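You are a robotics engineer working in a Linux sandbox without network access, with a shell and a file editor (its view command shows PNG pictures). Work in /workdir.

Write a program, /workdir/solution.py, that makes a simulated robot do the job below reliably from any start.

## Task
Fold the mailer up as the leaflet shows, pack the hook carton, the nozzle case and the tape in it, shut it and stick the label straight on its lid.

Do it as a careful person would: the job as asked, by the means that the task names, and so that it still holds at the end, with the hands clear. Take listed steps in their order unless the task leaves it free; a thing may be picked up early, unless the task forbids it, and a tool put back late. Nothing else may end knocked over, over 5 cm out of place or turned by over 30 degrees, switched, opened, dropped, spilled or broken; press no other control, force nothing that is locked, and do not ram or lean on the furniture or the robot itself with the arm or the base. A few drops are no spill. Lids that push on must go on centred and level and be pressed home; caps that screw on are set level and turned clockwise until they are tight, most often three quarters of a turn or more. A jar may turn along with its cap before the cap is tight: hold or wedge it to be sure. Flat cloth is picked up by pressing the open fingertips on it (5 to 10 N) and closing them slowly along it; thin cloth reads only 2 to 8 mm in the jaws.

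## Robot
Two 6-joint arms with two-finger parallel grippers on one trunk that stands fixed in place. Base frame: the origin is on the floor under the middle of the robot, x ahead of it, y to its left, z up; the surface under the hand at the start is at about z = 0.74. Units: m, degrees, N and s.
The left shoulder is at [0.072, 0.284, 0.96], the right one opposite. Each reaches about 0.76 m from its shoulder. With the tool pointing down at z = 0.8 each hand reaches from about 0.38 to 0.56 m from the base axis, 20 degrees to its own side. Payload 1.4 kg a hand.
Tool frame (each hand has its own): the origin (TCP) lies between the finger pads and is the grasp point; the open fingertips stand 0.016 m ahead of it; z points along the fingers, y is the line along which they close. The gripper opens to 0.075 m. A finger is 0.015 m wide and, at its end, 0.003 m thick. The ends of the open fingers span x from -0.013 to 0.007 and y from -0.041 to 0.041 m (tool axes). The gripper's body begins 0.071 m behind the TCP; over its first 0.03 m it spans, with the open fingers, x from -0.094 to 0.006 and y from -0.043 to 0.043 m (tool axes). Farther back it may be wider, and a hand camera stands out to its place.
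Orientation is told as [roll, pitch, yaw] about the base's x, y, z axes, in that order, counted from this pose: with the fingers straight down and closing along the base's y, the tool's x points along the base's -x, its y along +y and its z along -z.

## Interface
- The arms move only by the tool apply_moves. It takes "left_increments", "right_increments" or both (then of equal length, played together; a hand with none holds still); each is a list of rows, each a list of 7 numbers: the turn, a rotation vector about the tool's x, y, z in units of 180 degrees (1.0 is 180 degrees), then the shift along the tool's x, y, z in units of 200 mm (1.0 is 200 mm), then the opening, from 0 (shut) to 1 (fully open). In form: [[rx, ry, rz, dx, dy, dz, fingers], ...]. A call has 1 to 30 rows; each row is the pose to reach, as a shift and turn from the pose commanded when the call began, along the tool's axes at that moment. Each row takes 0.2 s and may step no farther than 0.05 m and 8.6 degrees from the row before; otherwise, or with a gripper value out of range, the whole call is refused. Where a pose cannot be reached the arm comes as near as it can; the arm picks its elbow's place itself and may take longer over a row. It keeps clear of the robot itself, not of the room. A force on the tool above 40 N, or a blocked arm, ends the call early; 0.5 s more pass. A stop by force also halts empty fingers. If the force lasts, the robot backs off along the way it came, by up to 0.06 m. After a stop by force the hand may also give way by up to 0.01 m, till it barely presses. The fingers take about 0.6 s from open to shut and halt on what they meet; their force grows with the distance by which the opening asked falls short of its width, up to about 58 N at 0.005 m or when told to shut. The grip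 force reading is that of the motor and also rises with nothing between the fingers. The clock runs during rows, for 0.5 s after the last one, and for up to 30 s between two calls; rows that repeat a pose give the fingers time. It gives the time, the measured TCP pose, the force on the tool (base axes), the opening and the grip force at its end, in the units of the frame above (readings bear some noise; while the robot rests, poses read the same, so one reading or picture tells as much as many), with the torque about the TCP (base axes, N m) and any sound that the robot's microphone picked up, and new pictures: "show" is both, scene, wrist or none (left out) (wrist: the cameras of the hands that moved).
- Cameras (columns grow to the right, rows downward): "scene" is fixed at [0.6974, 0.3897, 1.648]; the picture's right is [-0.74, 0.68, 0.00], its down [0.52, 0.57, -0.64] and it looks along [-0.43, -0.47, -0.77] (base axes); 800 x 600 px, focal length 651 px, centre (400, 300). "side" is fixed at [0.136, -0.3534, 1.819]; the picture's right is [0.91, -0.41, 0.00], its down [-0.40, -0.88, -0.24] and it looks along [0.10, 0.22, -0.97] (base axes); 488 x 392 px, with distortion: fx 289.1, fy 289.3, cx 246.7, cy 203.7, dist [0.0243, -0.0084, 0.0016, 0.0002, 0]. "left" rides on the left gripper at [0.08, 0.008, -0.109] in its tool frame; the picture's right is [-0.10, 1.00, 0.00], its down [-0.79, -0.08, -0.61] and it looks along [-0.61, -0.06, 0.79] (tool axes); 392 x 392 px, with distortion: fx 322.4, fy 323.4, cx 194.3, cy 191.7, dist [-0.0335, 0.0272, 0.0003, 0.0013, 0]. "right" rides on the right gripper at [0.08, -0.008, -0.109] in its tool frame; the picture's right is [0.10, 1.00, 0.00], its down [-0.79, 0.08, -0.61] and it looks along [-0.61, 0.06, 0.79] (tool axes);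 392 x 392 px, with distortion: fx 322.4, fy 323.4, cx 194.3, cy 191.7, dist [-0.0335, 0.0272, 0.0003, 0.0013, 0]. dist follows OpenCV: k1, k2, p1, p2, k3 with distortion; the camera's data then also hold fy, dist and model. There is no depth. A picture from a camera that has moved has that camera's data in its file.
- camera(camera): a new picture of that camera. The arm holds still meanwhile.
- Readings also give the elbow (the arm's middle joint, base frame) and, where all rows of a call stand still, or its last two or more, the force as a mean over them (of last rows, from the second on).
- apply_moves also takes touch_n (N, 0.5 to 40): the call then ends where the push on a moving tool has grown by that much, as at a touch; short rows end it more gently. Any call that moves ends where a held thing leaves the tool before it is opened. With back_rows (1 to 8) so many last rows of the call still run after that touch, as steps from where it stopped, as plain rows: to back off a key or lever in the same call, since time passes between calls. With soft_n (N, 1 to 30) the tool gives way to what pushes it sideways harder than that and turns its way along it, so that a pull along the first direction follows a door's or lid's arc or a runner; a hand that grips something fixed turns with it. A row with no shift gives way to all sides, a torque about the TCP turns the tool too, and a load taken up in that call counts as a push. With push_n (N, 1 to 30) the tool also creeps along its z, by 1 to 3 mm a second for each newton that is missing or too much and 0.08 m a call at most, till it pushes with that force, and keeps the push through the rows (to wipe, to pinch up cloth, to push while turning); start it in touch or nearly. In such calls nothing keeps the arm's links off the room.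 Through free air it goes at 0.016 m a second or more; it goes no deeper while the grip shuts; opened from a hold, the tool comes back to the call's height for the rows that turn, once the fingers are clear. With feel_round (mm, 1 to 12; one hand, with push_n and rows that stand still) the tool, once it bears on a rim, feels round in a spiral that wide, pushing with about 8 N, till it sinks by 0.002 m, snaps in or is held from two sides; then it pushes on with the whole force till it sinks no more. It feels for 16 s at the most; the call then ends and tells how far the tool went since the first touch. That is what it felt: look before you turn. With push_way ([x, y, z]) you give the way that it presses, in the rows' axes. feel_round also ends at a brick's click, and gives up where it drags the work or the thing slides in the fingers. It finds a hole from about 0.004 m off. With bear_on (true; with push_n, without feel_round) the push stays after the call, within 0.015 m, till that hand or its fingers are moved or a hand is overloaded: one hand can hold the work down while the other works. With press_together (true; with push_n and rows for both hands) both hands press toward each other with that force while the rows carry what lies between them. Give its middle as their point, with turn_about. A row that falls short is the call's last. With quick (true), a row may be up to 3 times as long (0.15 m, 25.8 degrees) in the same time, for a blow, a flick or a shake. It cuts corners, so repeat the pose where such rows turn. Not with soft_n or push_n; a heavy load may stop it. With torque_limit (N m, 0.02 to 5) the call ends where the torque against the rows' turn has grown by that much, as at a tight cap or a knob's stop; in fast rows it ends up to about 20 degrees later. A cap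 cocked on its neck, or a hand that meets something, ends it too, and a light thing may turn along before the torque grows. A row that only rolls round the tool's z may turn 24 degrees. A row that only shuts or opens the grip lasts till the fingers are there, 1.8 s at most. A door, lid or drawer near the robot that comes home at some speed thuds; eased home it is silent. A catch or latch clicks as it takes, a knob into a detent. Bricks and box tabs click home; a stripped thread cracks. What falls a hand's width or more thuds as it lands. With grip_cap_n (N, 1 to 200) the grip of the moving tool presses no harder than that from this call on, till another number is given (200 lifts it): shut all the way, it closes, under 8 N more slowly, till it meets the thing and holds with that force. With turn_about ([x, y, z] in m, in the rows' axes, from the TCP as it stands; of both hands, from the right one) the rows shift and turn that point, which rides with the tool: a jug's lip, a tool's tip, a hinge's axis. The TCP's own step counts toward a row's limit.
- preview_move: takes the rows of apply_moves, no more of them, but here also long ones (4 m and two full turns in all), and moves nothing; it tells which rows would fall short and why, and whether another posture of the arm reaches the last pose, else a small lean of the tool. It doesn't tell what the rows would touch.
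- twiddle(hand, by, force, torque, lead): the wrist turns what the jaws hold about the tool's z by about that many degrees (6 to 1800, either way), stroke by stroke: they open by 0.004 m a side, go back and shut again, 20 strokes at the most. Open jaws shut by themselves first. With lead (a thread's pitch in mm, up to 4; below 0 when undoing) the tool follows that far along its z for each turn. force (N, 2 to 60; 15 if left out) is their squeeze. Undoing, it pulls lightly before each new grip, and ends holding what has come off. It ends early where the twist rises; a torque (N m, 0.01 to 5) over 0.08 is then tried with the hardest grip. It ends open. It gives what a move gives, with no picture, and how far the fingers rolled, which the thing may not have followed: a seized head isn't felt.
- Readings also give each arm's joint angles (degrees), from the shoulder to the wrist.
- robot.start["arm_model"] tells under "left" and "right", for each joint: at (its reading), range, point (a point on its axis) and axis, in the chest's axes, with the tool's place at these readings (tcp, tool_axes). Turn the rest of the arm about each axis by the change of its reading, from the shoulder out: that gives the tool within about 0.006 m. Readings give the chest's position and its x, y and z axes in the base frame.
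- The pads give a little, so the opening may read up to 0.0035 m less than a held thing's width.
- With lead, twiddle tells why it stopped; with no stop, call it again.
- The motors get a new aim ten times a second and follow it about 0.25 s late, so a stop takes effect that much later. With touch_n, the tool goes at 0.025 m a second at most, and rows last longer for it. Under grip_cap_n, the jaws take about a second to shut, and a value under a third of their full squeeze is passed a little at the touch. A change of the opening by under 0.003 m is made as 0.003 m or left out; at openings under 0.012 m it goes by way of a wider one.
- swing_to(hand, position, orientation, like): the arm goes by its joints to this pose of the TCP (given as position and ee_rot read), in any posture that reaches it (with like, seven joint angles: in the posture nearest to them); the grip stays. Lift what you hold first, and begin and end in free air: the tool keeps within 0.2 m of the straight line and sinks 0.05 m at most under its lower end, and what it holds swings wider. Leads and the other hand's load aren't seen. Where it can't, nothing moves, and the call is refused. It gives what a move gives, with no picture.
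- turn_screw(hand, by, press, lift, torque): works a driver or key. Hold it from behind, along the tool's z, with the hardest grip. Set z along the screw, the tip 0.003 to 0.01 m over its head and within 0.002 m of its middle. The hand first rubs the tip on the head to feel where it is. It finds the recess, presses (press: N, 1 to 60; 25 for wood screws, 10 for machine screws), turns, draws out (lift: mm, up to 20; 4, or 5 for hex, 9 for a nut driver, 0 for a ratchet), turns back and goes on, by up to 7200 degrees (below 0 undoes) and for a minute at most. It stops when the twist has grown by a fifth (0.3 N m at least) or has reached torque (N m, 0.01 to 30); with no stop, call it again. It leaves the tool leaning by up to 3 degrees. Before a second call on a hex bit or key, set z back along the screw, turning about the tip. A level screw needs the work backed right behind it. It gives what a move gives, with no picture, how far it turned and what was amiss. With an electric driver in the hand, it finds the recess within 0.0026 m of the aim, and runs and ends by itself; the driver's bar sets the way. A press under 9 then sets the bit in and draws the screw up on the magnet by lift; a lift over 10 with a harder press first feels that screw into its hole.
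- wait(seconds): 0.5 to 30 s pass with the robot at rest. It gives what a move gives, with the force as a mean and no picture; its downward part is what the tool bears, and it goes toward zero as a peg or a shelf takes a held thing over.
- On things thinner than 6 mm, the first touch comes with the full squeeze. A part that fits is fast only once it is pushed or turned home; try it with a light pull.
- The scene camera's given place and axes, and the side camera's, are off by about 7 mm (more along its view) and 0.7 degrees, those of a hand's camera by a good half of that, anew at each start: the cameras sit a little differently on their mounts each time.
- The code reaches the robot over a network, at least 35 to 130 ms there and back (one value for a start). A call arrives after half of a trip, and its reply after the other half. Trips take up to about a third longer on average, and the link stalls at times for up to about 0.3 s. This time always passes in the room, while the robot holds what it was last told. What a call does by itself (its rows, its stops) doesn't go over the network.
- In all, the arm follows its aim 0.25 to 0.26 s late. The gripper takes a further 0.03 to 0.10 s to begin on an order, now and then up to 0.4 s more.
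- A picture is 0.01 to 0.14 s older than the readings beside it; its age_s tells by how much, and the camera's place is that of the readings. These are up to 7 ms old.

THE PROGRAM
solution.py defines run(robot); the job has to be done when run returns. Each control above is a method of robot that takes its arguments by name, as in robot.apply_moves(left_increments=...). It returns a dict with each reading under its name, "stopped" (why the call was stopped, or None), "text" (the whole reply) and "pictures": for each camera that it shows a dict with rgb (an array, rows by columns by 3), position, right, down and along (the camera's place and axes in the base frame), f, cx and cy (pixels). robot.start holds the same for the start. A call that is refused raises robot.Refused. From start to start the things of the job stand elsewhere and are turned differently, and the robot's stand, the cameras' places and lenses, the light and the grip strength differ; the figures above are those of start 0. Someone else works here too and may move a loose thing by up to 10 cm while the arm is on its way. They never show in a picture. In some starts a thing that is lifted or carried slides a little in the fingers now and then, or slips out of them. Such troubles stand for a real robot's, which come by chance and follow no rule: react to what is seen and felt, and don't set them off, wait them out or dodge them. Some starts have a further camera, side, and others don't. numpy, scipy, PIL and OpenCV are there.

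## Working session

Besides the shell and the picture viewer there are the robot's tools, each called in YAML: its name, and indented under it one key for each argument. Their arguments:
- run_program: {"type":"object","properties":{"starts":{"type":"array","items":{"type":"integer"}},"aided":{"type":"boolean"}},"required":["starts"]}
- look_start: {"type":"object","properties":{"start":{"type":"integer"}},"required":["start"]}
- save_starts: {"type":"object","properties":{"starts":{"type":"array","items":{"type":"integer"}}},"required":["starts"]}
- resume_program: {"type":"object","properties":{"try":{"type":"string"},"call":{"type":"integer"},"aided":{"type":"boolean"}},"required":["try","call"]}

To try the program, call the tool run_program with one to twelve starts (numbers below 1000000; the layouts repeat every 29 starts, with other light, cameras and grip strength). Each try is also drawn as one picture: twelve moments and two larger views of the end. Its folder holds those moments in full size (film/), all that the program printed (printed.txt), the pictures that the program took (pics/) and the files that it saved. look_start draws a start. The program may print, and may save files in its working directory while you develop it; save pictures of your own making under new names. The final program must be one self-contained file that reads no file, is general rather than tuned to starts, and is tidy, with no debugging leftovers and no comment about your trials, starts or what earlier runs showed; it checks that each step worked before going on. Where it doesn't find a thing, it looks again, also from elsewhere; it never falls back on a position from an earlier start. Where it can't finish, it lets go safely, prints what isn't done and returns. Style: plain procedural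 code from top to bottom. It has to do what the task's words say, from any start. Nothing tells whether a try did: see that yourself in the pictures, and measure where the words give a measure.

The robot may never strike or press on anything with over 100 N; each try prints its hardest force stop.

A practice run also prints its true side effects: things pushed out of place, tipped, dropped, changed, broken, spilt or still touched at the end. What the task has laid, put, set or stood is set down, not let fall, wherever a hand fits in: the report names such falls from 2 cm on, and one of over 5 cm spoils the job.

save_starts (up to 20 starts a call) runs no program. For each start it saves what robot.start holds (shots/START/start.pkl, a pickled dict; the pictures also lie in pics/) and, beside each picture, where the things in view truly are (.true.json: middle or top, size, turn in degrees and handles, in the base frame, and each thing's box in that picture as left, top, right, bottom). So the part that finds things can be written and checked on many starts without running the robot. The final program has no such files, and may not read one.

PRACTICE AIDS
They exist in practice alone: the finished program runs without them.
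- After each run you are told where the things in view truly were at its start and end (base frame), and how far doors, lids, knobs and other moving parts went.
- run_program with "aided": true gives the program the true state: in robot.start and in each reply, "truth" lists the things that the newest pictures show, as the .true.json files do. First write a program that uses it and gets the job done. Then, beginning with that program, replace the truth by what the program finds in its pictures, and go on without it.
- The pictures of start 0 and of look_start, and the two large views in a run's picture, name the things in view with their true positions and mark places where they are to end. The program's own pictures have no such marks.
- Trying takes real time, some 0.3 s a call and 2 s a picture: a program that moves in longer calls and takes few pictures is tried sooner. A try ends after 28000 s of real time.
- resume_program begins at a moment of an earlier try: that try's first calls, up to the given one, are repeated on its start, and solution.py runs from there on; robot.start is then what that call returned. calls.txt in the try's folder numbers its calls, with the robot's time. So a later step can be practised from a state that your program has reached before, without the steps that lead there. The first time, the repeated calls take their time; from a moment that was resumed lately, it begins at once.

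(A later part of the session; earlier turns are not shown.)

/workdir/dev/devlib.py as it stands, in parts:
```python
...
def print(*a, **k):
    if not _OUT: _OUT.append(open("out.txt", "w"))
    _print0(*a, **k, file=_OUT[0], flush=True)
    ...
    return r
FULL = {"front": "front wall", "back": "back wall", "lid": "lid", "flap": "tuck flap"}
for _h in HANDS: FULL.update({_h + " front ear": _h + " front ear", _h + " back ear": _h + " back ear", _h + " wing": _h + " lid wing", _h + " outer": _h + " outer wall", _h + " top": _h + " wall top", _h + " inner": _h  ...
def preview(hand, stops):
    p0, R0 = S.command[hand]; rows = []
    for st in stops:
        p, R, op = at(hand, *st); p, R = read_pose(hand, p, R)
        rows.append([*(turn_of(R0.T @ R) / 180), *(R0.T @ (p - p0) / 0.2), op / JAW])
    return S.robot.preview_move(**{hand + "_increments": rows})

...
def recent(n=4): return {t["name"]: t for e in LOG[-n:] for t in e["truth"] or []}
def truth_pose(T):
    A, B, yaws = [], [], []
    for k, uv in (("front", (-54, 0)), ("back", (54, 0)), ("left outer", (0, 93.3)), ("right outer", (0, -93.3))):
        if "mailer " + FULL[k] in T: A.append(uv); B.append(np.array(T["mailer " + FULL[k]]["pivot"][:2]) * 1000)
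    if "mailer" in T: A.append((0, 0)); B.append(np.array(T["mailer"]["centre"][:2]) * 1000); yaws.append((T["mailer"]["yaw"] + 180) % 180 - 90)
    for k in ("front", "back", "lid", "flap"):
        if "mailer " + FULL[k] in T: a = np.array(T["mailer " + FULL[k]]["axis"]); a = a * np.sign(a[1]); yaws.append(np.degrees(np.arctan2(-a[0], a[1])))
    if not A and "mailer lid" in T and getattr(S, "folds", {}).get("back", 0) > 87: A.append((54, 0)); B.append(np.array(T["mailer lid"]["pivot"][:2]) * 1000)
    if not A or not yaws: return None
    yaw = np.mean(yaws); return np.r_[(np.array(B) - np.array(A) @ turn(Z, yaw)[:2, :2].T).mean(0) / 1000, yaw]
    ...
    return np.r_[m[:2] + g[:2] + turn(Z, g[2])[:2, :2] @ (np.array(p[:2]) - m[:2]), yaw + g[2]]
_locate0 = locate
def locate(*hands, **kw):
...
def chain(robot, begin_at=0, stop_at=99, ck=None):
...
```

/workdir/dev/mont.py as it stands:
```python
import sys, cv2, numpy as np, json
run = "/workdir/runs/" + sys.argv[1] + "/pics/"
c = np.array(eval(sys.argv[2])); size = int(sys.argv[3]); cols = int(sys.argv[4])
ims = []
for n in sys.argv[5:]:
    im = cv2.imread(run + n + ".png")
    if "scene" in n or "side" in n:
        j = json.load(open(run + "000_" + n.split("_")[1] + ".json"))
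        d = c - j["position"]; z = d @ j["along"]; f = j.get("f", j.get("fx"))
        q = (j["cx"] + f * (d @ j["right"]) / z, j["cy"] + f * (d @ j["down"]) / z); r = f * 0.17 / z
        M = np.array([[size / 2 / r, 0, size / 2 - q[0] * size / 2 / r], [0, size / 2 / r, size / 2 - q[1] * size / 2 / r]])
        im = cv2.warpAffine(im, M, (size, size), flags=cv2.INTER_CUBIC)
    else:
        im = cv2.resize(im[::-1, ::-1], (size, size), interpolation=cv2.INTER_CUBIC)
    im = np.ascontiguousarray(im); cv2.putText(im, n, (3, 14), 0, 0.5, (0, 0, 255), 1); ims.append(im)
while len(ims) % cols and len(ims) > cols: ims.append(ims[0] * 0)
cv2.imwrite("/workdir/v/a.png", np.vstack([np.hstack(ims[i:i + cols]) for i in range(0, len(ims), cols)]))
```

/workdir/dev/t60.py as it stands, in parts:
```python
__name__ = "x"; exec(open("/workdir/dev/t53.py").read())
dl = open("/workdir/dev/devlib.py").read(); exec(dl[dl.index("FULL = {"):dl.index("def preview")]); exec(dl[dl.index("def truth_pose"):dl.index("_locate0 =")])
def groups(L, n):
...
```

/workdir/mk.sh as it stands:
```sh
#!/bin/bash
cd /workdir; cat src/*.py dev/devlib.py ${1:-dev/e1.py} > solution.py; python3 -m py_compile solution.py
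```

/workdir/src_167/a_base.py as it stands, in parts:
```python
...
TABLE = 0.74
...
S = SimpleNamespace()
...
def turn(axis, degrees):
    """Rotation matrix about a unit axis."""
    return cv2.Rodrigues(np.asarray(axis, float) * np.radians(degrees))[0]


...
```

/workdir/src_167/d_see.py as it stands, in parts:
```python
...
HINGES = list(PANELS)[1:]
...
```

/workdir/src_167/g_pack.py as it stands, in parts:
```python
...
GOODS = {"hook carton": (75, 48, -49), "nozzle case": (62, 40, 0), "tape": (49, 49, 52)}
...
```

View /workdir/v/a.png

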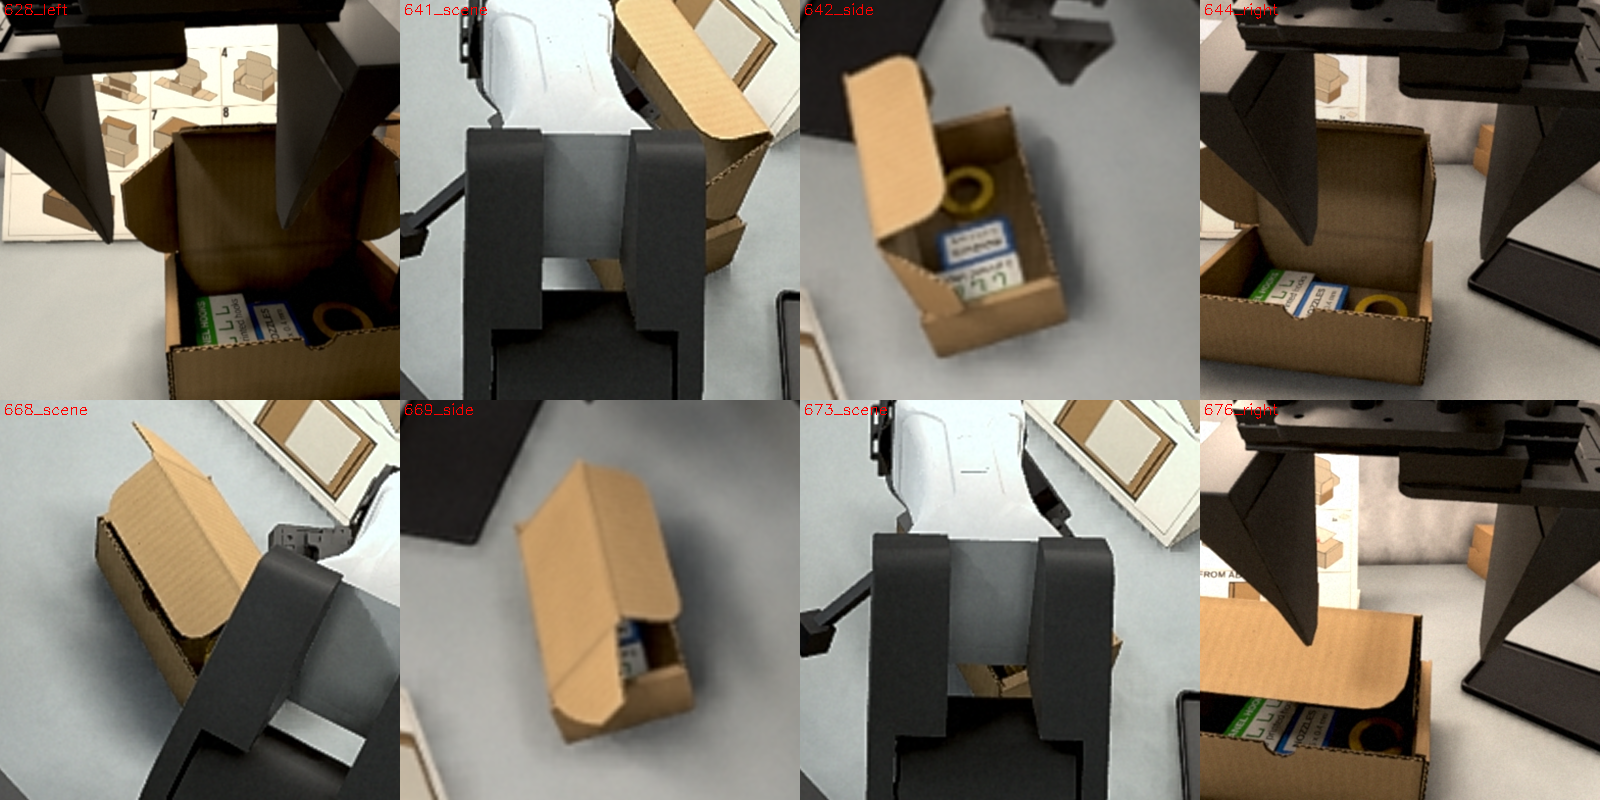

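```bash
cd /workdir && python dev/mont.py 167_start214 "(0.42,-0.02,0.82)" 400 3 604_scene 605_side 606_left 616_scene 617_side 618_left 626_scene 627_side 628_left; cat src/d_see.py
```

```text
# ---------------------------------------------------------------- seeing the mailer

HINGES = list(PANELS)[1:]
Edges = namedtuple("Edges", "panel flat pixels out free weight")


def panel_tables():
    """A map of the flat blank that tells the panel at each mm, and points along all panels' outlines."""
    flat, marks = np.full((440, 500), -1, np.int8), []
    for index, (*_, outline) in enumerate(PANELS.values()):
        corners = np.array(outline, float)
        cv2.fillPoly(flat, [np.int32((corners + [130, 250])[:, ::-1] * 16)], index, shift=4)
        sense = np.sign(cv2.contourArea(np.float32(corners), oriented=True))
        for a, b in zip(corners, np.roll(corners, -1, 0)):
            count, along = int(np.linalg.norm(b - a) / 5), unit(b - a)
            marks += [(index, *(a + (b - a) * (k + 0.5) / count), 1.5, sense * along[1], -sense * along[0], 0)
                      for k in range(count)]
    marks = np.array(marks)
    return flat, np.int32(marks[:, 0]), marks[:, 1:4], marks[:, 4:]


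FLAT_MAP, MARK_PANEL, MARK_AT, MARK_OUT = panel_tables()


def panels_at(state):
    """Turn and shift (mm) of each panel, from the mailer's x, y, z, roll, pitch and yaw and its folds."""
    axes = turn(Z, state[5]) @ turn([state[3], state[4], 0], 1)
    R, p = map(np.array, zip(*placings(dict(zip(HINGES, state[6:]))).values()))
    return axes @ R, p @ axes.T + state[:3] + [0, 0, TABLE * 1000]


def first_hit(panels, eye, targets):
    """For the ray to each target: how far before it the first panel lies (mm), and the target's height over that."""
    R, p = panels
    start, end = np.einsum("pi,pij->pj", eye - p, R)[:, None], (targets - p[:, None]) @ R
    part = (1.5 - start[..., 2]) / (end[..., 2] - start[..., 2] + 1e-9)
    u, v = (np.clip(start[..., k] + part * (end[..., k] - start[..., k]) + shift + 0.5, 0, size - 1).astype(int)
            for k, shift, size in zip((0, 1), (130, 250), FLAT_MAP.shape))
    part = np.where((FLAT_MAP[u, v] == np.arange(len(R))[:, None]) & (part > 0), part, np.inf)
    height = np.abs(end[part.argmin(0), np.arange(len(targets)), 2] - 1.5)
    return (1 - part.min(0)) * np.linalg.norm(targets - eye, axis=1), height


def block(xs, ys, zs):
    return np.array([(x, y, z) for x in xs for y in ys for z in zs]) / 1000


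def robot_mask(view):
    """Where in the picture the arms may hide something."""
    mask = np.zeros(view.rgb.shape[:2], np.uint8)
    for hand, (p, R, opening) in view.hands.items():
        half = opening * 500
        parts = [np.vstack([block((-8, 8), (s * half - s, s * (half + 4)), [17]),
                            block((-38, 8), (s * half - s, s * (half + 13)), [-16]),
                            block((-64, 8), (s * half - s, s * (half + 25)), [-45, -70])]) for s in (1, -1)]
        parts.append(block((-96, 10), (-52, 52), (-105, -60)))
        if hand != view.name:
            parts += [block((-75, -13), (-31, 31), (-205, -100)), block((-10, 98), (-18, 18), (-135, -102))]
            chain = arm_chain(hand, joints(hand, p, R))[0]
            for centre in np.vstack([np.linspace(a, b, 6) for a, b in zip(chain, chain[1:])]):
                depth = (centre - view.camera.p) @ view.camera.R[:, 2]
                if depth > 0.08 and view.name not in HANDS:
                    cv2.circle(mask, np.int32(project(view.camera, centre)).tolist(), int(0.048 * view.camera.focal[0] / depth), 1, -1)
        for part in parts:
            points = part @ R.T + p
            points = points[(points - view.camera.p) @ view.camera.R[:, 2] > 0.01]
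            if len(points) > 2:
                cv2.fillConvexPoly(mask, cv2.convexHull(np.int32(project(view.camera, points))), 1)
    return cv2.dilate(mask, np.ones((7, 7) if view.name in HANDS else (5, 5), np.uint8)) > 0


def layers(view):
    """The picture's warmth and brightness, blank where the arms are."""
    smooth = cv2.GaussianBlur(np.float32(view.rgb), (0, 0), 0.7)
    smooth[robot_mask(view)] = np.nan
    return np.dstack([smooth[..., 0] - smooth[..., 2], smooth.mean(-1)])


def card_colour(warm, light):
    return np.clip((warm / (light + 10) - 0.22) / 0.15, 0, 1)


def seen_edges(camera, panels, marks):
    """Those marks that lie on an outline of the card as this camera sees it."""
    panel, eye = MARK_PANEL[marks], camera.p * 1000
    R, p = panels[0][panel], panels[1][panel]
    points, outward = np.einsum("nij,nj->ni", R, MARK_AT[marks]) + p, np.einsum("nij,nj->ni", R, MARK_OUT[marks])
    rays, along = points - eye, np.cross(outward, R[:, :, 2])
    face = -np.sign((outward * rays).sum(1) * (R[:, :, 2] * rays).sum(1))[:, None]
    points += 1.5 * face * R[:, :, 2]
    aside = np.cross(along, rays)
    aside *= np.sign((aside * (outward + face * R[:, :, 2])).sum(1, keepdims=True)) / np.linalg.norm(aside, axis=1)[:, None]
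    wide = 1 + 2 * np.linalg.norm(rays, axis=1, keepdims=True) / camera.focal[0]
    before, height = first_hit(panels, eye, np.vstack([points - aside, points + 2.5 * aside, points - wide * aside]))
    (inside, outside, farther), (own, gap, _) = before.reshape(3, -1), height.reshape(3, -1)
    free = np.isinf(outside)
    pixels = project(camera, points / 1000)
    step = project(camera, (points + along) / 1000) - pixels
    length = np.linalg.norm(step, axis=1) + 1e-9
    out = np.c_[-step[:, 1], step[:, 0]] / length[:, None]
    out *= np.sign(((project(camera, (points + aside) / 1000) - pixels) * out).sum(1, keepdims=True))
    keep = ((inside < 0) | (own < 2.6)) & (free | (outside < 0) & (gap > 5))
    keep &= np.isfinite(farther) & (rays @ camera.R[:, 2] > 40)
    edges = Edges(panel, MARK_AT[marks] + 1.5 * face * Z, pixels, out, free, np.minimum(1, length * 1.5))
    return Edges(*(field[keep] for field in edges))


def find_edges(picture, edges, span):
    """Search across each edge for so many pixels: where the card ends, and how clearly (0 to 1; nan where hidden)."""
    if not len(edges.pixels):
        return np.zeros(0), np.zeros(0)
    offsets, along = np.arange(-span - 3, span + 3.01, 0.5), edges.out[:, ::-1] * [-1, 1]
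    line = edges.pixels[:, None] + offsets[:, None] * edges.out[:, None]
    warm, light = np.mean([cv2.remap(picture, np.float32(line + k * along[:, None]), None, cv2.INTER_LINEAR,
                                     borderValue=(np.nan,) * 4) for k in (-1.5, 0, 1.5)], 0).transpose(2, 0, 1)
    card = card_colour(warm, light)
    ending = (warm[:, 4:-8] - warm[:, 8:-4]) / (0.14 * light[:, :-12] + 5) * card[:, :-12] * (1 - 0.7 * card[:, 12:])
    shading = np.abs(np.log((light[:, 4:-8] + 10) / (light[:, 8:-4] + 10))) / 0.1 * card[:, :-12] * card[:, 12:]
    response = np.maximum(ending, np.tanh(shading / 1.5) * np.where(edges.free, 0.6, 1)[:, None])
    hidden = np.isnan(response[:, len(offsets) // 2 - 6])
    shift, strength = peak(np.nan_to_num(response) * (1 - 0.2 * (offsets[6:-6] / span) ** 2), offsets[6:-6])
    return shift, np.where(hidden, np.nan, np.clip(strength, 0, 1))


def agreement(cameras, pictures, state, marks, span=2):
    """How many of the marks' edges the pictures show, less a share of those that they ought to show."""
    panels, total = panels_at(state), 0
    for camera, picture in zip(cameras, pictures):
        edges = seen_edges(camera, panels, marks)
        total += np.nansum(edges.weight * (find_edges(picture, edges, span)[1] - np.where(edges.free, 0.45, 0.35)))
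    return total


def fit_mailer(views, guess, doubt):
    """The mailer's state that puts its edges on those in the pictures, from a guess and its doubt.

    Each camera may be off by its play (mm, degrees). Gives the state and the share of its outline that was found.
    """
    pictures, count, marks = [layers(view) for view in views], len(guess), np.arange(len(MARK_AT))
    sizes = np.concatenate([doubt] + [np.repeat(S.play[view.name], 3) for view in views])
    x = np.zeros(len(sizes))

    def cameras(x):
        return [nudged(view.camera, change) for view, change in zip(views, x[count:].reshape(-1, 6))]

    def settle(x, reach):
        panels, matches, shares = panels_at(guess + x[:count]), [], np.zeros(2)
        for camera, picture in zip(cameras(x), pictures):
            edges = seen_edges(camera, panels, marks)
            scale = camera.focal[0] / max(200, np.linalg.norm(panels[1][0] - camera.p * 1000))
            span = max(2, round(reach * scale))
            shift, strength = find_edges(picture, edges, span)
            use = (strength > 0.4) & (edges.free | (reach < 7))
            noise = np.hypot(0.4, np.where(edges.free, 0.5, 1.2) * scale) + (span - 2) / 4
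            matches.append((edges.panel[use], edges.flat[use], (edges.pixels + shift[:, None] * edges.out)[use],
                            (edges.out * (np.sqrt(strength * edges.weight) / noise)[:, None])[use]))
            shares += (edges.free & use).sum(), (edges.free & ~np.isnan(strength)).sum()

        def misses(x):
            R, p = panels_at(guess + x[:count])
            return np.concatenate([
                ((project(camera, (np.einsum("nij,nj->ni", R[panel], flat) + p[panel]) / 1000) - found) * out).sum(1)
                for camera, (panel, flat, found, out) in zip(cameras(x), matches)])

        return robust_steps(misses, x, np.diag(4 / sizes ** 2), 1.0, 2)[0], shares[0] / max(shares[1], 40)

    def scan(x, hinge):
        index, below = 6 + HINGES.index(hinge), {hinge}
        for name, (parent, *_) in PANELS.items():
            below |= {name} if parent in below else set()
        moved = marks[np.isin(MARK_PANEL, [list(PANELS).index(name) for name in below])]
        changes = np.r_[-108:-20:4, -20:20:1 if hinge in ("back", "lid") else 2, 20:109:4]
        changes = changes[np.abs(guess[index] + changes - 45) < 75]
        moved, views_now, trial = moved[::1 + len(moved) // 150], cameras(x), np.tile(x, (len(changes), 1))
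        trial[:, index] = changes
        merit = [agreement(views_now, pictures, guess + row[:count], moved) for row in trial]
        return trial[np.argmax(merit - 12 * changes ** 2 / (changes ** 2 + 400))]

    for reach in (24, 16, 10, 6, 4):
        x, share = settle(x, reach)
    for hinge in HINGES:
        if doubt[6 + HINGES.index(hinge)] > 4:
            x = scan(x, hinge)
    for reach in (5, 3, 2, 2):
        x, share = settle(x, reach)
    return guess + x[:count], share


def search_mailer(views, state):
    """The state shifted and turned to where most of the mailer lies on card in the pictures."""
    R, p = (part[MARK_PANEL] for part in panels_at(state))
    origin = np.r_[state[:2], 0]
    points = (np.einsum("nij,nj->ni", R, MARK_AT - 5 * MARK_OUT) + p - origin)[::5]
    shifts = np.array([(x, y, 0) for x in range(-128, 129, 8) for y in range(-128, 129, 8)])
    cards, best = [np.nan_to_num(card_colour(*layers(view).transpose(2, 0, 1)), nan=0.5) for view in views], (0, state)
    for yaw in range(-40, 41, 5):
        moved = (points @ turn(Z, yaw).T + shifts[:, None] + origin) / 1000
        score = sum(cv2.remap(card, np.float32(project(view.camera, moved)), None, cv2.INTER_NEAREST, borderValue=0.5).mean(1)
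                    for view, card in zip(views, cards))
        if score.max() > best[0]:
            best = score.max(), state + np.r_[shifts[score.argmax()], 0, 0, yaw, np.zeros(len(HINGES))]
    return best[1]


VIEWPOINTS = {"side": ((-30, 165, 140), stance(-60, 5, 22), 75), "front": ((-70, 72, 160), stance(0, 28, 0), 75),
              "above": ((-25, 45, 150), stance(-90, 5, 8), 75), "lid": ((0, 85, 150), stance(-90, 5, -8), 75)}


def last_state():
    return np.r_[S.pose[:2] * 1000, 0, 0, 0, S.pose[2], [S.folds[hinge] for hinge in HINGES]]


def locate(*hands, worked=(), viewpoint="side"):
    """Bring these hands' cameras to the mailer and measure its pose and folds. Gives the views by name.

    Worked holds the folds that were just made, with the angles that they should have.
    """
    S.folds.update(worked)
    doubt = np.r_[10, 10, 0.7, 1, 1, 4, [0.1 if hinge in S.locked else 8 if hinge in worked else
                                         3 if abs(S.folds[hinge]) > 4 else 1 for hinge in HINGES]]
    for _ in range(3):
        if hands:
            travel({hand: at(hand, *VIEWPOINTS[viewpoint]) for hand in hands})
        views = [look(name) for name in (*S.fixed, *HANDS)]
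        guess = last_state()
        state, share = fit_mailer(views, guess, doubt)
        if share < 0.75:
            print("wide search, share %.2f" % share)  #dev
            wide = fit_mailer(views, search_mailer(views, guess), np.where(doubt == 3, 8, doubt))
            state, share = max((state, share), wide, key=lambda fit: fit[1])
        S.share, S.state = share, state  #dev
        if share > 0.55:
            S.pose, S.folds = np.r_[state[:2] / 1000, state[5]], dict(zip(HINGES, state[6:]))
            if np.linalg.norm(state[:2] - guess[:2]) < 45:
                return {view.name: view for view in views}
    raise Failed("the mailer is not seen as it should be")
```

View /workdir/v/a.png

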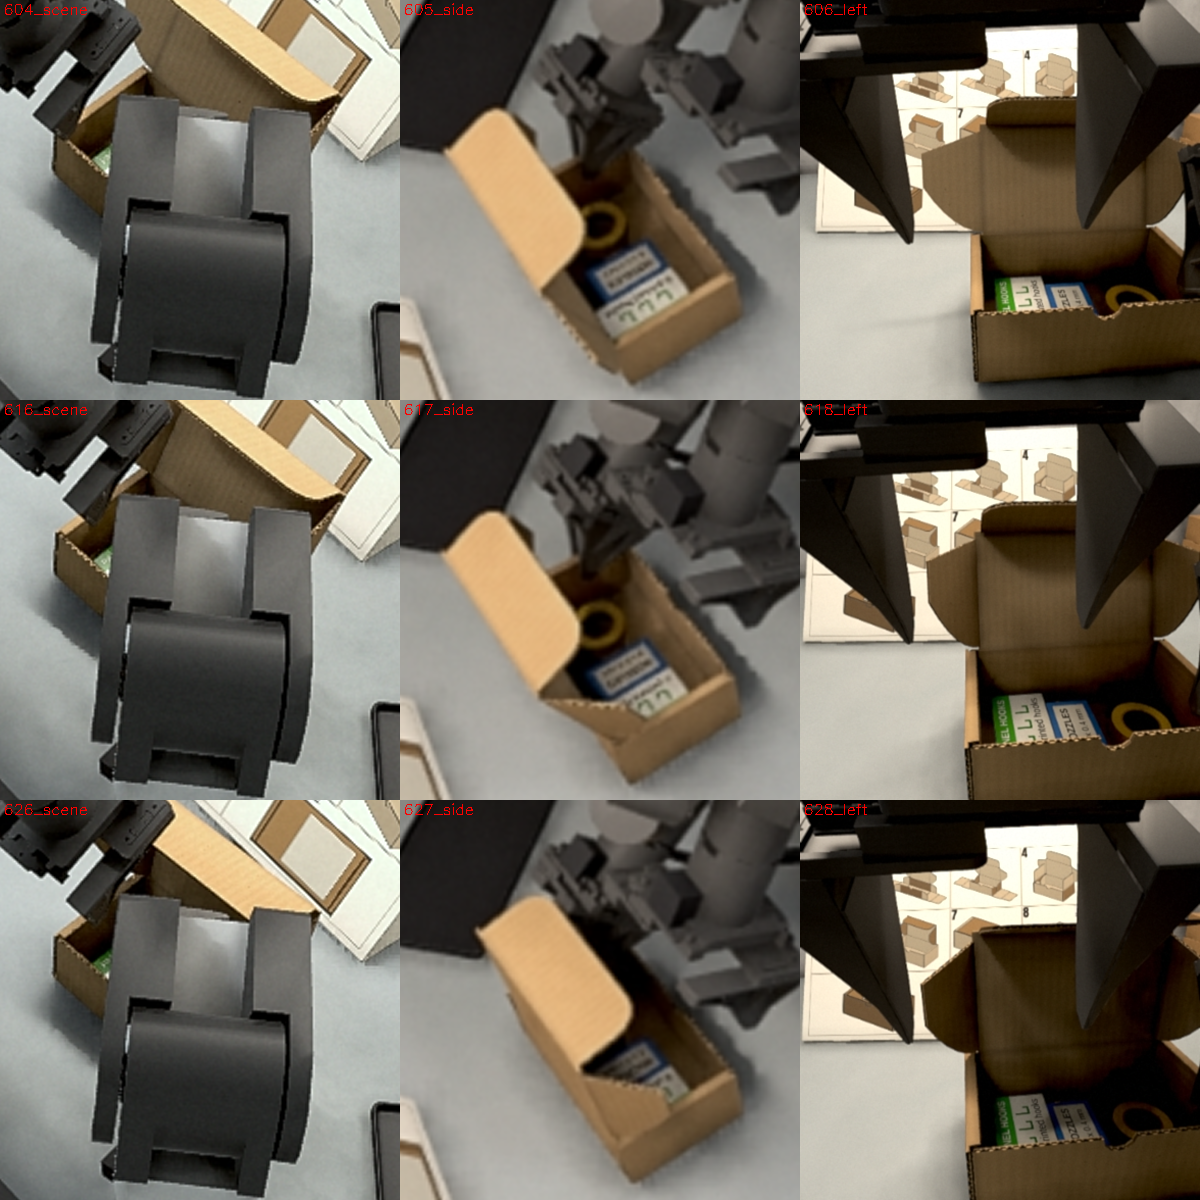

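```bash
cd /workdir && cat dev/load.py; cat > dev/t70.py <<'E'
import sys, glob, pickle
exec(open("/workdir/dev/load.py").read())
for run in sorted(glob.glob("/workdir/runs/16[12]_*")):
    try: L = pickle.load(open(run + "/log.pkl", "rb"))
    except Exception: continue
    groups = []
    for e in L:
        if "fit" in e and e["tag"].split(":")[0] in ("crease_lid", "fold_wing", "close"):
            if groups and groups[-1][0]["fit"] is e["fit"]: groups[-1].append(e)
            else: groups.append([e])
    line, goods = [], []
    for g in groups:
        T = {t["name"]: t for e in g for t in e["truth"] or []}
        S.folds = dict(zip(HINGES, g[0]["fit"][6:])); m = truth_pose(T)
        lid = T.get("mailer lid", {}).get("now", np.nan)
        line.append("%.0f/%.0f" % (S.folds["lid"], lid))
        if m is not None:
            goods.append([ (turn(Z, -m[2]) @ (np.array(T[n]["centre"]) - [*m[:2], TABLE]) * 1000)[0] if n in T else np.nan for n in GOODS])
    goods = np.array(goods)
    if len(goods): print(run[-12:], " ".join(line), "| u0", goods[0], "min", np.nanmin(goods, 0))
E
python dev/t70.py 2>&1 | grep -v Warn | cut -c1-220; cat out.txt 2>/dev/null | cut -c1-220 | head -30
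```

```text
import glob
exec("".join(open(f).read() for f in sorted(glob.glob("/workdir/src/*.py"))))
import pickle, json, sys, time
np.set_printoptions(precision=1, suppress=True, linewidth=200)
def start_of(st): return pickle.load(open(f"/workdir/shots/{st}/start.pkl", "rb"))
def truth_of(st):
    T = {}
    for f in glob.glob(f"/workdir/shots/{st}/pics/*.true.json"):
        for t in json.load(open(f))["things"]: T[t["name"]] = t
    return T
Traceback (most recent call last):
  File "/workdir/dev/t70.py", line 14, in <module>
    S.folds = dict(zip(HINGES, g[0]["fit"][6:])); m = truth_pose(T)
                                                      ^^^^^^^^^^
NameError: name 'truth_pose' is not defined. Did you mean: 'true_pose'?
```

```bash
cd /workdir && cat > dev/load2.py <<'E'
exec(open("/workdir/dev/load.py").read())
import re, warnings; warnings.simplefilter("ignore")
_d = open("/workdir/dev/devlib.py").read()
exec(_d[_d.index("FULL = {"):_d.index("def preview")]); exec(_d[_d.index("def truth_pose"):_d.index("_locate0")])
E
sed -i 's#dev/load.py#dev/load2.py#' dev/t70.py; python dev/t70.py 2>&1 | cut -c1-220
```

```text
161_start186 -0/-1 -0/-1 -11/-13 -11/-13 -10/-12 -10/-14 -9/-14 -11/-12 -13/nan -14/-14 83/91 | u0 [ 9.2  4.9 -1.8] min [ 6.6  3.4 -2.8]
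161_start187 2/-0 2/-0 -4/-6 -4/-6 -3/-6 -4/-7 -4/-7 -5/nan -8/-8 -9/-8 81/91 | u0 [5.  3.1 3.1] min [ 0.8 -1.6  1. ]
161_start188 -0/-0 -0/-0 -3/-8 -4/-8 -6/nan -8/nan -9/-8 -10/nan -12/-10 -11/-10 91/91 | u0 [14.6  9.6  7.4] min [13.5  2.7  2.6]
161_start189 0/-0 1/-0 -6/-9 -6/-9 -8/-8 -10/-10 -10/-10 -11/-10 -13/-12 -13/-12 91/91 | u0 [6.5 8.2 1.5] min [-0.3  1.7  0.8]
161_start190 0/-0 0/-0 -9/-12 -10/-12 -9/-11 -10/-12 -10/-12 -11/-11 -13/-13 -14/-13 90/91 | u0 [13.   9.1  4. ] min [11.   6.6  2.6]
161_start191 -0/-0 0/-0 -8/-8 -8/-8 -7/-8 -8/-9 -8/-9 -7/-8 -7/-9 -8/-9 91/92 | u0 [14.5 13.  11.4] min [12.9  6.   4.4]
161_start192 -0/-1 0/-1 -13/-12 -11/-12 -11/-11 -10/-11 -10/-11 -11/-10 -12/-11 -12/-11 91/91 | u0 [12.5  8.1  4.6] min [11.3  4.9 -0. ]
161_start193 -0/-1 0/-1 -8/-11 -10/-11 -9/-11 -11/-12 -11/-12 -14/-14 -15/nan -16/-15 82/91 | u0 [9. 7. 8.] min [9. 7. 8.]
161_start194 -1/-1 -0/-1 -8/-10 -8/-10 -8/-9 -8/-10 -7/-10 -8/-9 -10/-11 -10/-11 83/91 | u0 [10.   7.1  5. ] min [8.9 3.  0.4]
161_start195 0/-0 0/-0 -9/-9 -8/-9 -7/-9 -8/-9 -7/-9 -7/-8 -8/-10 -9/-10 81/91 | u0 [10.   4.1  7. ] min [ 2.6 -3.4  3. ]
161_start210 0/-1 1/-1 -3/-6 -3/-6 -4/-8 -3/-6 -3/-6 -4/nan -5/nan -7/-7 80/80 | u0 [ 6.6  2.4 -0.4] min [ 5.2  2.4 -0.5]
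162_start196 4/-0 2/-0 -6/-7 -6/-7 -6/nan -7/-7 -7/-7 -4/-8 -3/-8 -5/-8 82/91 | u0 [12.5  2.   9.6] min [11.3 -5.1  0.6]
162_start197 1/-1 1/-1 -8/-9 -8/-9 -7/nan -7/-9 -6/-9 -8/-9 -10/-10 -11/-10 83/91 | u0 [13.5  7.   5.6] min [12.6  1.9  0.3]
162_start198 4/-1 3/-1 -7/-10 -9/-10 -9/-9 -10/-10 -10/-10 -9/-10 -10/-10 -10/-10 83/91 | u0 [13.9  7.2  6. ] min [13.   6.7  6. ]
162_start200 2/-0 2/-0 -7/-8 -7/-8 -6/-7 -6/-8 -6/-8 -5/nan -6/-7 -7/-7 83/91 | u0 [11.3 10.3  5.3] min [ 4.2  2.1 -0. ]
162_start201 -1/-1 -0/-1 -5/-9 -5/-9 -4/-8 -4/-8 -3/-8 -5/-8 -7/nan -9/-8 83/91 | u0 [14.2 10.8 10.4] min [12.7  5.   6.4]
162_start203 2/-0 2/-0 -4/-9 -4/-9 -4/nan -4/-8 -4/nan -8/nan -9/-10 -10/-10 84/91 | u0 [13.  6.  6.] min [11.9  1.7  2.1]
162_start204 0/-1 1/-1 -8/-11 -8/-11 -9/-10 -11/-11 -11/-11 -11/-10 -14/-13 -15/-13 91/91 | u0 [11.  6.  4.] min [ 7.2  0.1 -0.6]
162_start207 -0/-0 -0/-0 -10/-10 -11/-10 -13/-10 -13/-13 -13/-13 -12/-12 -14/-14 -13/-13 84/91 | u0 [13.   6.9  7. ] min [12.2  2.9  1.6]
162_start210 0/-1 1/-1 -2/-5 -2/-5 -2/nan -1/nan -1/-4 -2/nan -3/nan -4/-6 90/91 | u0 [ 6.5  5.9 -4.6] min [ 5.2  5.3 -5.1]
162_start213 0/-1 0/-1 -4/-7 -4/-7 -3/nan -4/nan -4/-8 -4/nan -5/nan -6/-7 90/91 | u0 [  5.2   4.5 -13.8] min [  1.6  -3.1 -19.6]
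```

```bash
cd /workdir && grep -n "S.fixed\[.*=\|S.fixed =\|S.mount.*=\|S.play.*=\|S.offset\|S.bias" src/*.py | head; cat src/z_run.py; grep -n "def raise_walls" -A40 src/e_walls.py; cat > dev/e7.py <<'E'
def run(robot):
    chain(robot, stop_at=1)
E
./mk.sh dev/e7.py
```

```text
src/a_base.py:279:    S.fixed = {name: camera_of(picture) for name, picture in robot.start["pictures"].items() if name not in HANDS}
src/a_base.py:280:    S.play = {name: (2, 0.5) if name in HANDS else (12, 1.2) for name in robot.start["pictures"]}
src/a_base.py:281:    S.folds, S.locked, S.parked, S.mount = dict.fromkeys(HINGES, 0.0), set(), set(), {}
src/a_base.py:284:        S.mount[hand] = camera._replace(p=R.T @ (camera.p - p), R=R.T @ camera.R)
src/d_z_place.py:133:            S.fixed[view.name], S.play[view.name] = camera, (1, 0.03)


# ---------------------------------------------------------------- the job

def withdraw():
    """Let go of whatever the hands hold and take them clear."""
    for hand in HANDS:
        try:
            let_go(hand, min(75, S.last[hand + "_opening"] * 1000 + 20), 50)
            p, R = aim(hand)
            go(hand, np.r_[p[:2], max(p[2], TABLE + 0.16)], R)
            park(hand)
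        except S.robot.Refused:
            print("The %s hand could not be taken clear." % hand)


def run(robot):
    steps = [(find_mailer, "finding the mailer"), (raise_walls, "raising the front and back wall"),
             (prepare_sides, "folding the ears in"), (lock_sides, "locking the side walls"), (pack, "packing"),
             (crease_lid, "folding the flap and the wings"), (close, "shutting the lid"), (label, "labelling")]
    begin(robot)
    for index, (step, _) in enumerate(steps):
        try:
            step()
        except (Failed, robot.Refused) as reason:
            withdraw()
            print("Stopped: %s. Not done: %s." % (reason, ", ".join(name for _, name in steps[index:])))
            return
    print("The mailer is folded, packed, shut and labelled.")
93:def raise_walls():
94-    point, axes, _ = ear_grip("back", 0, 45, 0)
95-    for _ in range(3):
96-        if room("right", *at("right", point + [0, 55, 35], axes)[:2]) > 7:
97-            break
98-        drag_blank()
99-        see_blank()
100-    take_ear("back", 0)
101-    y = free_y("walls", [(0.35, -15), (0.43, 14), (0.35, 18)], -0.11, 0.09)
102-    raise_back_wall(y)
103-    take_ear("front", 45)
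104-    raise_front_wall(y)
```

```bash
cd /workdir && cat src/a_base.py src/c_frame.py
```

```text
"""Fold a roll-end mailer, pack three things in it, shut it and label it.

Lengths are in metres unless a name or comment says mm; angles are in degrees.
The mailer's frame has its origin on the table under the middle of the base panel,
u toward the lid, v to the left and z up.
"""
import re
from collections import namedtuple
from types import SimpleNamespace

import cv2
import numpy as np
from scipy.ndimage import map_coordinates
from scipy.optimize import least_squares
from scipy.spatial.transform import Rotation

HANDS = ("left", "right")
SIGN = {"left": 1, "right": -1}
TABLE = 0.74
JAW = 0.075
STIFFNESS = 4.5  # of an arm against an upward push at its stiffest, N per mm
JOINT_STIFFNESS = np.array([250, 350, 170, 15, 14, 11])  # N m per radian
X, Y, Z = np.eye(3)
DOWN = np.diag([-1.0, 1.0, -1.0])
TIP = np.array([0.0, 0.0, 0.016])
LIMITS = np.array([[-148, 173], [-88, 118], [25, 175], [-88, 88], [2, 178], [-118, 118]], float)
UPPER_ARM, FOREARM, WRIST_LINK = 0.264, (0.245, 0.06), 0.074
WRIST = np.array([-0.044, 0.0, -0.1663])
HAND_PARTS = np.array([[-0.044, 0, -0.09], [-0.044, 0, -0.16], [-0.044, 0, -0.2],  # the gripper's body
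                       [0.07, 0, -0.12], [-0.017, 0.023, -0.067], [-0.017, -0.023, -0.067]])  # camera, fingers' roots
TRUNK = [([0, 0, 820], [150, 432, 30]), ([60, 300, 920], [50, 50, 80])]  # middles and half sizes, mm

S = SimpleNamespace()


class Failed(Exception):
    """A step that did not work and cannot be made good."""


# ---------------------------------------------------------------- geometry

def turn(axis, degrees):
    """Rotation matrix about a unit axis."""
    return cv2.Rodrigues(np.asarray(axis, float) * np.radians(degrees))[0]


def turn_of(R):
    """Rotation vector of a matrix, in degrees."""
    return Rotation.from_matrix(R).as_rotvec(degrees=True)


def unit(v):
    return np.asarray(v, float) / np.linalg.norm(v)


def from_angles(angles):
    return Rotation.from_euler("xyz", angles, degrees=True).as_matrix() @ DOWN


# ---------------------------------------------------------------- arms

def joints(hand, p, R):
    """Joint angles for a tool pose; beyond the arm's length, those of the stretched arm."""
    s = SIGN[hand]
    wrist = p + R @ WRIST - [0.06, 0.3 * s, 0.96]
    heading = np.arctan2(wrist[1], wrist[0])
    out = np.array([np.cos(heading), np.sin(heading), 0.0])
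    across = np.array([-out[1], out[0], 0.0])
    pitch = np.arctan2(R[:, 2] @ out, R[2, 2]) % (2 * np.pi)
    link = np.sin(pitch) * out + np.cos(pitch) * Z
    hinge = np.cos(pitch) * -out + np.sin(pitch) * Z
    end = wrist - WRIST_LINK * link
    r, h, fore = end @ out - 0.02, end[2], np.hypot(*FOREARM)
    cosine = (r * r + h * h - UPPER_ARM ** 2 - fore ** 2) / (2 * UPPER_ARM * fore)
    bend = np.arccos(np.clip(cosine, -1, 1))
    shoulder = np.arctan2(r, h) - np.arctan2(fore * np.sin(bend), UPPER_ARM + fore * np.cos(bend))
    elbow = bend + np.arctan2(FOREARM[1], FOREARM[0])
    lean = np.pi / 2 + s * np.arcsin(np.clip(R[:, 2] @ across, -1, 1))
    roll = s * np.arctan2(-R[:, 1] @ hinge, -R[:, 0] @ hinge)
    return np.degrees([-s * heading, shoulder, elbow, pitch - shoulder - elbow, lean, roll])


def arm_chain(hand, q):
    """Points along the arm from its shoulder to its wrist at these joint angles, and the tool's axes."""
    s = SIGN[hand]
    R = turn(Z, -s * q[0])
    chain = [np.array([0.06, 0.3 * s, 0.96]) + 0.02 * R[:, 0]]
    for angle, bulge, link in zip(q[1:4], (0, FOREARM[1], 0.055), (UPPER_ARM * Z, FOREARM[0] * Z - FOREARM[1] * X, WRIST_LINK * Z)):
        R = R @ turn(Y, angle)
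        chain += [chain[-1] + R @ [-bulge, 0, 0.06], chain[-1] + R @ link]
    return chain, R @ turn(X, -s * (q[4] - 90)) @ turn(Z, -s * q[5])


def tool_pose(hand, q):
    chain, R = arm_chain(hand, q)
    return chain[-1] - R @ WRIST, R


def room(hand, p, R):
    """Degrees left to the nearest joint limit at this pose."""
    q = joints(hand, p, R)
    return min((q - LIMITS[:, 0]).min(), (LIMITS[:, 1] - q).min())


def distances(points, blocks):
    """From each point to the nearest of some blocks, which are given by their middles and half sizes."""
    return np.min([np.linalg.norm(np.maximum(np.abs(points - middle) - half, 0), axis=1) for middle, half in blocks], 0)


def leeway(hand, p, R):
    """Spare mm between the gripper or its camera and the robot's platform and shoulders; joint limits count likewise."""
    gaps = distances((p + HAND_PARTS @ R.T) * [1000, 1000 * SIGN[hand], 1000], TRUNK)
    return min(4 * (room(hand, *read_pose(hand, p, R)) - 3), (gaps - [68, 68, 68, 50, 43, 43]).min())


def within_reach(choices, what):
    """Of (leeway, result) pairs, the first result that has leeway, or else the one that lacks least."""
    best = (-12, None)
    for least, result in choices:
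        if least > 0:
            return result
        best = max(best, (least, result), key=lambda choice: choice[0])
    if best[1] is None:
        raise Failed("the %s is out of reach" % what)
    return best[1]


def true_pose(hand, p, R, errors=None):
    """Where the tool really is when the motors read this pose.

    The errors are six joint offsets, a shift of the arm's foot (mm) and the sag of two joints.
    """
    e = S.errors[hand] if errors is None else errors
    q = joints(hand, p, R)
    beyond = p - tool_pose(hand, q)[0] if q[2] < LIMITS[2, 0] else 0
    q = q + e[:6]
    q[2] += e[9] * np.sin(np.radians(q[1] + q[2]))
    q[3] += e[10] * np.sin(np.radians(q[1] + q[2] + q[3]))
    p, R = tool_pose(hand, q)
    return p + beyond + e[6:9] / 1000, R


def read_pose(hand, p, R):
    """The pose to command so that the tool really gets to this one."""
    aim_p, aim_R = p, R
    for _ in range(3):
        got_p, got_R = true_pose(hand, aim_p, aim_R)
        aim_p, aim_R = aim_p + p - got_p, R @ got_R.T @ aim_R
    return aim_p, Rotation.from_matrix(aim_R).as_matrix()


def reading(hand):
    return np.array(S.last[hand + "_position"]), from_angles(S.last[hand + "_ee_rot"])


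def where(hand):
    """The true pose of the TCP now."""
    return true_pose(hand, *reading(hand))


def aim(hand):
    """The true pose that the hand was last sent to."""
    return true_pose(hand, *S.command[hand])


def rows_between(ways, step, swing):
    """Cut each hand's list of (place, axes, opening) into equally many short rows; low over the table they are shorter."""
    rows = {hand: [] for hand in ways}
    now = {hand: aim(hand) for hand in ways}
    for index in range(max(len(way) for way in ways.values())):
        goal = {hand: way[min(index, len(way) - 1)] for hand, way in ways.items()}
        shift = {hand: goal[hand][0] - now[hand][0] for hand in ways}
        spin = {hand: turn_of(goal[hand][1] @ now[hand][1].T) for hand in ways}
        stride = min(step, 0.02) if min(goal[hand][0][2] for hand in ways) < TABLE + 0.1 else step
        count = max(max(np.linalg.norm(shift[h]) / stride, np.linalg.norm(spin[h]) / swing) for h in ways)
        count = max(1, int(np.ceil(count - 0.01)))
        for hand in ways:
            for part in np.arange(1, count + 1) / count:
                pose = now[hand][0] + part * shift[hand], turn(spin[hand], part) @ now[hand][1]
                rows[hand].append((*read_pose(hand, *pose), goal[hand][2]))
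            now[hand] = goal[hand][:2]
    return rows


def send(rows, **options):
    """One call of up to 30 rows. Tells why it stopped early, if it did."""
    increments = {}
    for hand in rows:
        p0, R0 = S.command[hand]
        increments[hand + "_increments"] = [
            [*(turn_of(R0.T @ R) / 180), *(R0.T @ (p - p0) / 0.2), float(np.clip(opening / JAW, 0, 1))]
            for p, R, opening in rows[hand]]
    S.last = S.robot.apply_moves(**increments, **options)
    S.heard += re.findall(r"click|thud", S.last["text"])
    stopped = S.last["stopped"]
    shorts = re.findall(r"(left|right) hand out of reach.*?\(row (\d+):.*?short by ([\d.]+) m", S.last["text"])
    for hand in rows:
        p, R, S.opening[hand] = rows[hand][int(shorts[0][1]) - 1 if shorts else -1]
        S.command[hand] = reading(hand) if stopped else (p, R)
    # A row that falls short ends the call; the command then lies so much nearer to where the hand is.
    for hand, _, missing in shorts:
        (p, R), (read_p, read_R) = S.command[hand], reading(hand)
        part = min(1, (float(missing) + 0.002) / (np.linalg.norm(read_p - p) + 1e-6))
        S.command[hand] = p + part * (read_p - p), turn(turn_of(read_R @ R.T), part) @ R
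    if stopped:
        # A stop also takes the load off the idle hand, which may be holding the mailer down.
        for hand in set(HANDS) - set(rows):
            before, S.command[hand] = aim(hand), reading(hand)
            if np.linalg.norm(before[0] - aim(hand)[0]) > 0.004 and "left the tool" in stopped:
                send(rows_between({hand: [(*before, S.opening[hand])]}, 0.01, 5))
    return stopped or shorts and "out of reach"


def move(ways, step=0.035, swing=7.5, rest=0, **options):
    """Take one or both hands through their waypoints; False if they stopped or fell short.

    Whatever slips off the fingers ends a call; the move then goes on.
    """
    rows = rows_between(ways, step, swing)
    rows = {hand: way + way[-1:] * rest for hand, way in rows.items()}
    while all(rows.values()):
        S.stopped = send({hand: way[:30] for hand, way in rows.items()}, **options)
        slipped = re.search(r"row (\d+).*left the tool", S.stopped or "")
        if slipped:
            ahead = {hand: way[int(slipped[1]) - 1:] for hand, way in rows.items()}
            rows = rows_between({hand: [(*true_pose(hand, p, R), opening) for p, R, opening in way]
                                 for hand, way in ahead.items()}, step, swing)
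        elif S.stopped:
            return False
        else:
            rows = {hand: way[30:] for hand, way in rows.items()}
    return True


def go(hand, p, R, opening=None, **options):
    return move({hand: [(p, R, S.opening[hand] if opening is None else opening)]}, **options)


def travel(goals, **options):
    """Take hands through free air to their waypoints by turning each joint evenly."""
    unpark(*goals)
    ways = {}
    for hand, (p, R, opening) in goals.items():
        between = np.linspace(joints(hand, *aim(hand)), joints(hand, p, R), 5)[1:-1]
        ways[hand] = [(*tool_pose(hand, q), opening) for q in between] + [(p, R, opening)]
    return move(ways, step=0.045, **options)


def park_pose(hand, aside=0):
    """Where a hand waits, with its arm turned outward by so many degrees."""
    s = SIGN[hand]
    spin = turn(Z, s * aside)
    return [0.06, 0.3 * s, 0.97] + spin @ [0.23, 0.08 * s, 0], spin @ DOWN, S.opening[hand]


def park(*hands):
    """Lift hands well over the table, and then turn their arms out of the fixed cameras' view."""
    busy = set(hands) - S.parked
    if busy:
        travel({hand: park_pose(hand) for hand in busy})
    hiding = {hand for hand in busy if S.aside[hand]}
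    if hiding:
        travel({hand: park_pose(hand, S.aside[hand]) for hand in hiding})
        S.parked |= hiding


def unpark(*hands):
    needed = S.parked & set(hands)
    if needed:
        S.parked -= needed
        travel({hand: park_pose(hand) for hand in needed})


def begin(robot):
    S.robot, S.last, S.heard = robot, robot.start, []
    S.command = {hand: reading(hand) for hand in HANDS}
    S.opening = {hand: S.last[hand + "_opening"] for hand in HANDS}
    S.errors = {hand: np.zeros(17) for hand in HANDS}
    S.fixed = {name: camera_of(picture) for name, picture in robot.start["pictures"].items() if name not in HANDS}
    S.play = {name: (2, 0.5) if name in HANDS else (12, 1.2) for name in robot.start["pictures"]}
    S.folds, S.locked, S.parked, S.mount = dict.fromkeys(HINGES, 0.0), set(), set(), {}
    for hand in HANDS:
        camera, (p, R) = camera_of(robot.start["pictures"][hand]), reading(hand)
        S.mount[hand] = camera._replace(p=R.T @ (camera.p - p), R=R.T @ camera.R)




# ---------------------------------------------------------------- poses in the mailer's frame

def stance(yaw=0.0, ahead=0.0, out=0.0):
    """Axes of the left tool in the mailer's frame.

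    From pointing down with the camera toward the robot, it is turned about the vertical (90 puts the camera
    inward), leans outward and then points so far ahead.
    """
    return turn(Y, -ahead) @ turn(X, -out) @ turn(Z, yaw) @ DOWN


def at(hand, point, axes, opening=0.0, finger=0, pose=None):
    """Waypoint that puts the fingertips (or with finger 1 or -1, that one's pad) at a point.

    Point and opening are in mm, in the frame of the mailer or of the given pose. All is told as for the left hand
    and mirrored for the right.
    """
    origin, frame = frame_of(S.pose if pose is None else pose)
    mirror = np.diag([1, SIGN[hand], 1])
    p = (np.array(point) - finger * opening / 2 * axes[:, 1]) / 1000 - axes @ TIP
    return origin + frame @ mirror @ p, frame @ mirror @ axes @ mirror, opening / 1000


def trace(hand, way, pose=None, **options):
    """Take the fingertips along waypoints, each given as for at()."""
    return move({hand: [at(hand, *stop, pose=pose) for stop in way]}, **options)


def polar(angle, along, above=0.0):
    """Level distance from a crease and height of a point on a panel that is folded up by this angle."""
    c, s = np.cos(np.radians(angle)), np.sin(np.radians(angle))
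    return along * c - above * s, 1.5 + along * s + above * c


def lag(hand):
    """How far the fingertips are held back from where they were sent (mm, told as for the left hand)."""
    (p, R), (aim_p, aim_R) = where(hand), aim(hand)
    return frame_of(S.pose)[1].T @ (p + R @ TIP - aim_p - aim_R @ TIP) * 1000 * [1, SIGN[hand], 1]


def tip_height(hand):
    p, R = where(hand)
    return ((p + R @ TIP)[2] - TABLE) * 1000


def bear_down(force, *hands, most=14):
    """Lower or raise the hands, in so many steps at most, till each presses down with about that force."""
    for _ in range(most):
        missing = {hand: force - S.last[hand + "_ft_force"][2] for hand in hands}
        if max(map(abs, missing.values())) < 2.5:
            break
        if min(map(tip_height, hands)) < -15:
            raise Failed("there is no table under the hand")
        move({hand: [(aim(hand)[0] - Z * missing[hand] / STIFFNESS / 1000, aim(hand)[1], S.opening[hand])]
              for hand in hands}, step=0.005)


def lean_on(hand, force=16):
    """Press what the hand holds straight down on the table, by loading each joint with its share of the force."""
    q, missing = joints(hand, *reading(hand)), Z * force
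    slopes = np.array([tool_pose(hand, q + 0.01 * e)[0] - tool_pose(hand, q)[0] for e in np.eye(6)]) / np.radians(0.01)
    for _ in range(3):
        q = q - np.degrees(slopes @ missing / JOINT_STIFFNESS)
        reached = go(hand, *true_pose(hand, *tool_pose(hand, q)), step=0.01, swing=3)
        missing = Z * (force - S.last[hand + "_ft_force"][2]) * 0.7
        if missing[2] < 2.5 or not reached:
            break
    rep("lean", hand)  #dev


def hold(hand, u, v, axes):
    """Pin the card to the table with the fingertips."""
    travel({hand: at(hand, (u, v, 70), axes)})
    trace(hand, [((u, v, 14), axes)])
    trace(hand, [((u, v, 3), axes)], step=0.006)
    bear_down(13, hand)


def feel_table(hand, stop):
    """Press a fingertip on the table at this stop, and tell how far over the stop the table is felt (mm)."""
    point, *rest = stop
    trace(hand, [(np.add(point, [0, 0, 12]), *rest)])
    trace(hand, [stop], step=0.005)
    start = tip_height(hand) - lag(hand)[2]
    bear_down(13, hand)
    return tip_height(hand) - start


def outer_pad(u, v, z):
    return (u, v, z), stance(0, 3, 8), 55, 1


def push_on_edge(hand, u, v, push):
    """Slide the outer pad along the table against a flat panel's cut edge; if it sticks on the table, it is eased off.

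    Gives the height at which the table is felt, and the push with what the arm sags outward added to it (mm).
    """
    floor = feel_table(hand, outer_pad(u, v + 10, 0))
    push += np.clip(lag(hand)[1] - 1, 0, 5)
    trace(hand, [outer_pad(u, v + 9, floor - 0.5), outer_pad(u, v - push, floor - 0.5)], step=0.005)
    for rise in (0.7, 1.9, 3.1, 4.3):
        print("  gap %.1f F %.1f" % (lag(hand)[1] - push, S.last[hand + "_ft_force"][2]), end="")  #dev
        if lag(hand)[1] < push + 4:
            break
        trace(hand, [outer_pad(u, v - push, floor + rise)])
    print(" push %.1f" % push)  #dev
    return floor, push


def lift_edge(hand, u, v, length):
    """Pry a flat side panel off the table: one pad pushes on its cut edge and takes it up briskly by friction.

    While the edge is on the pad it holds the fingers back, which tells that it came along.
    """
    trace(hand, [outer_pad(u, v + 10, 50)])
    for push in (14, 17, 11, 20):
        floor, push = push_on_edge(hand, u, v, push)
        arc = [polar(angle, length) for angle in (16, 32, 48)]
        trace(hand, [outer_pad(u, v + out - length - push, floor + z - 2.5) for out, z in arc], step=0.02)
        held = lag(hand)[1] > 6.5
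        print("lift: floor %.1f held %.1f" % (floor, lag(hand)[1]))  #dev
        trace(hand, [outer_pad(u, v + 12, 45)])
        if held:
            return
    raise Failed("a panel does not come off the table")


def pause(seconds):
    S.last = S.robot.wait(seconds=seconds)
```

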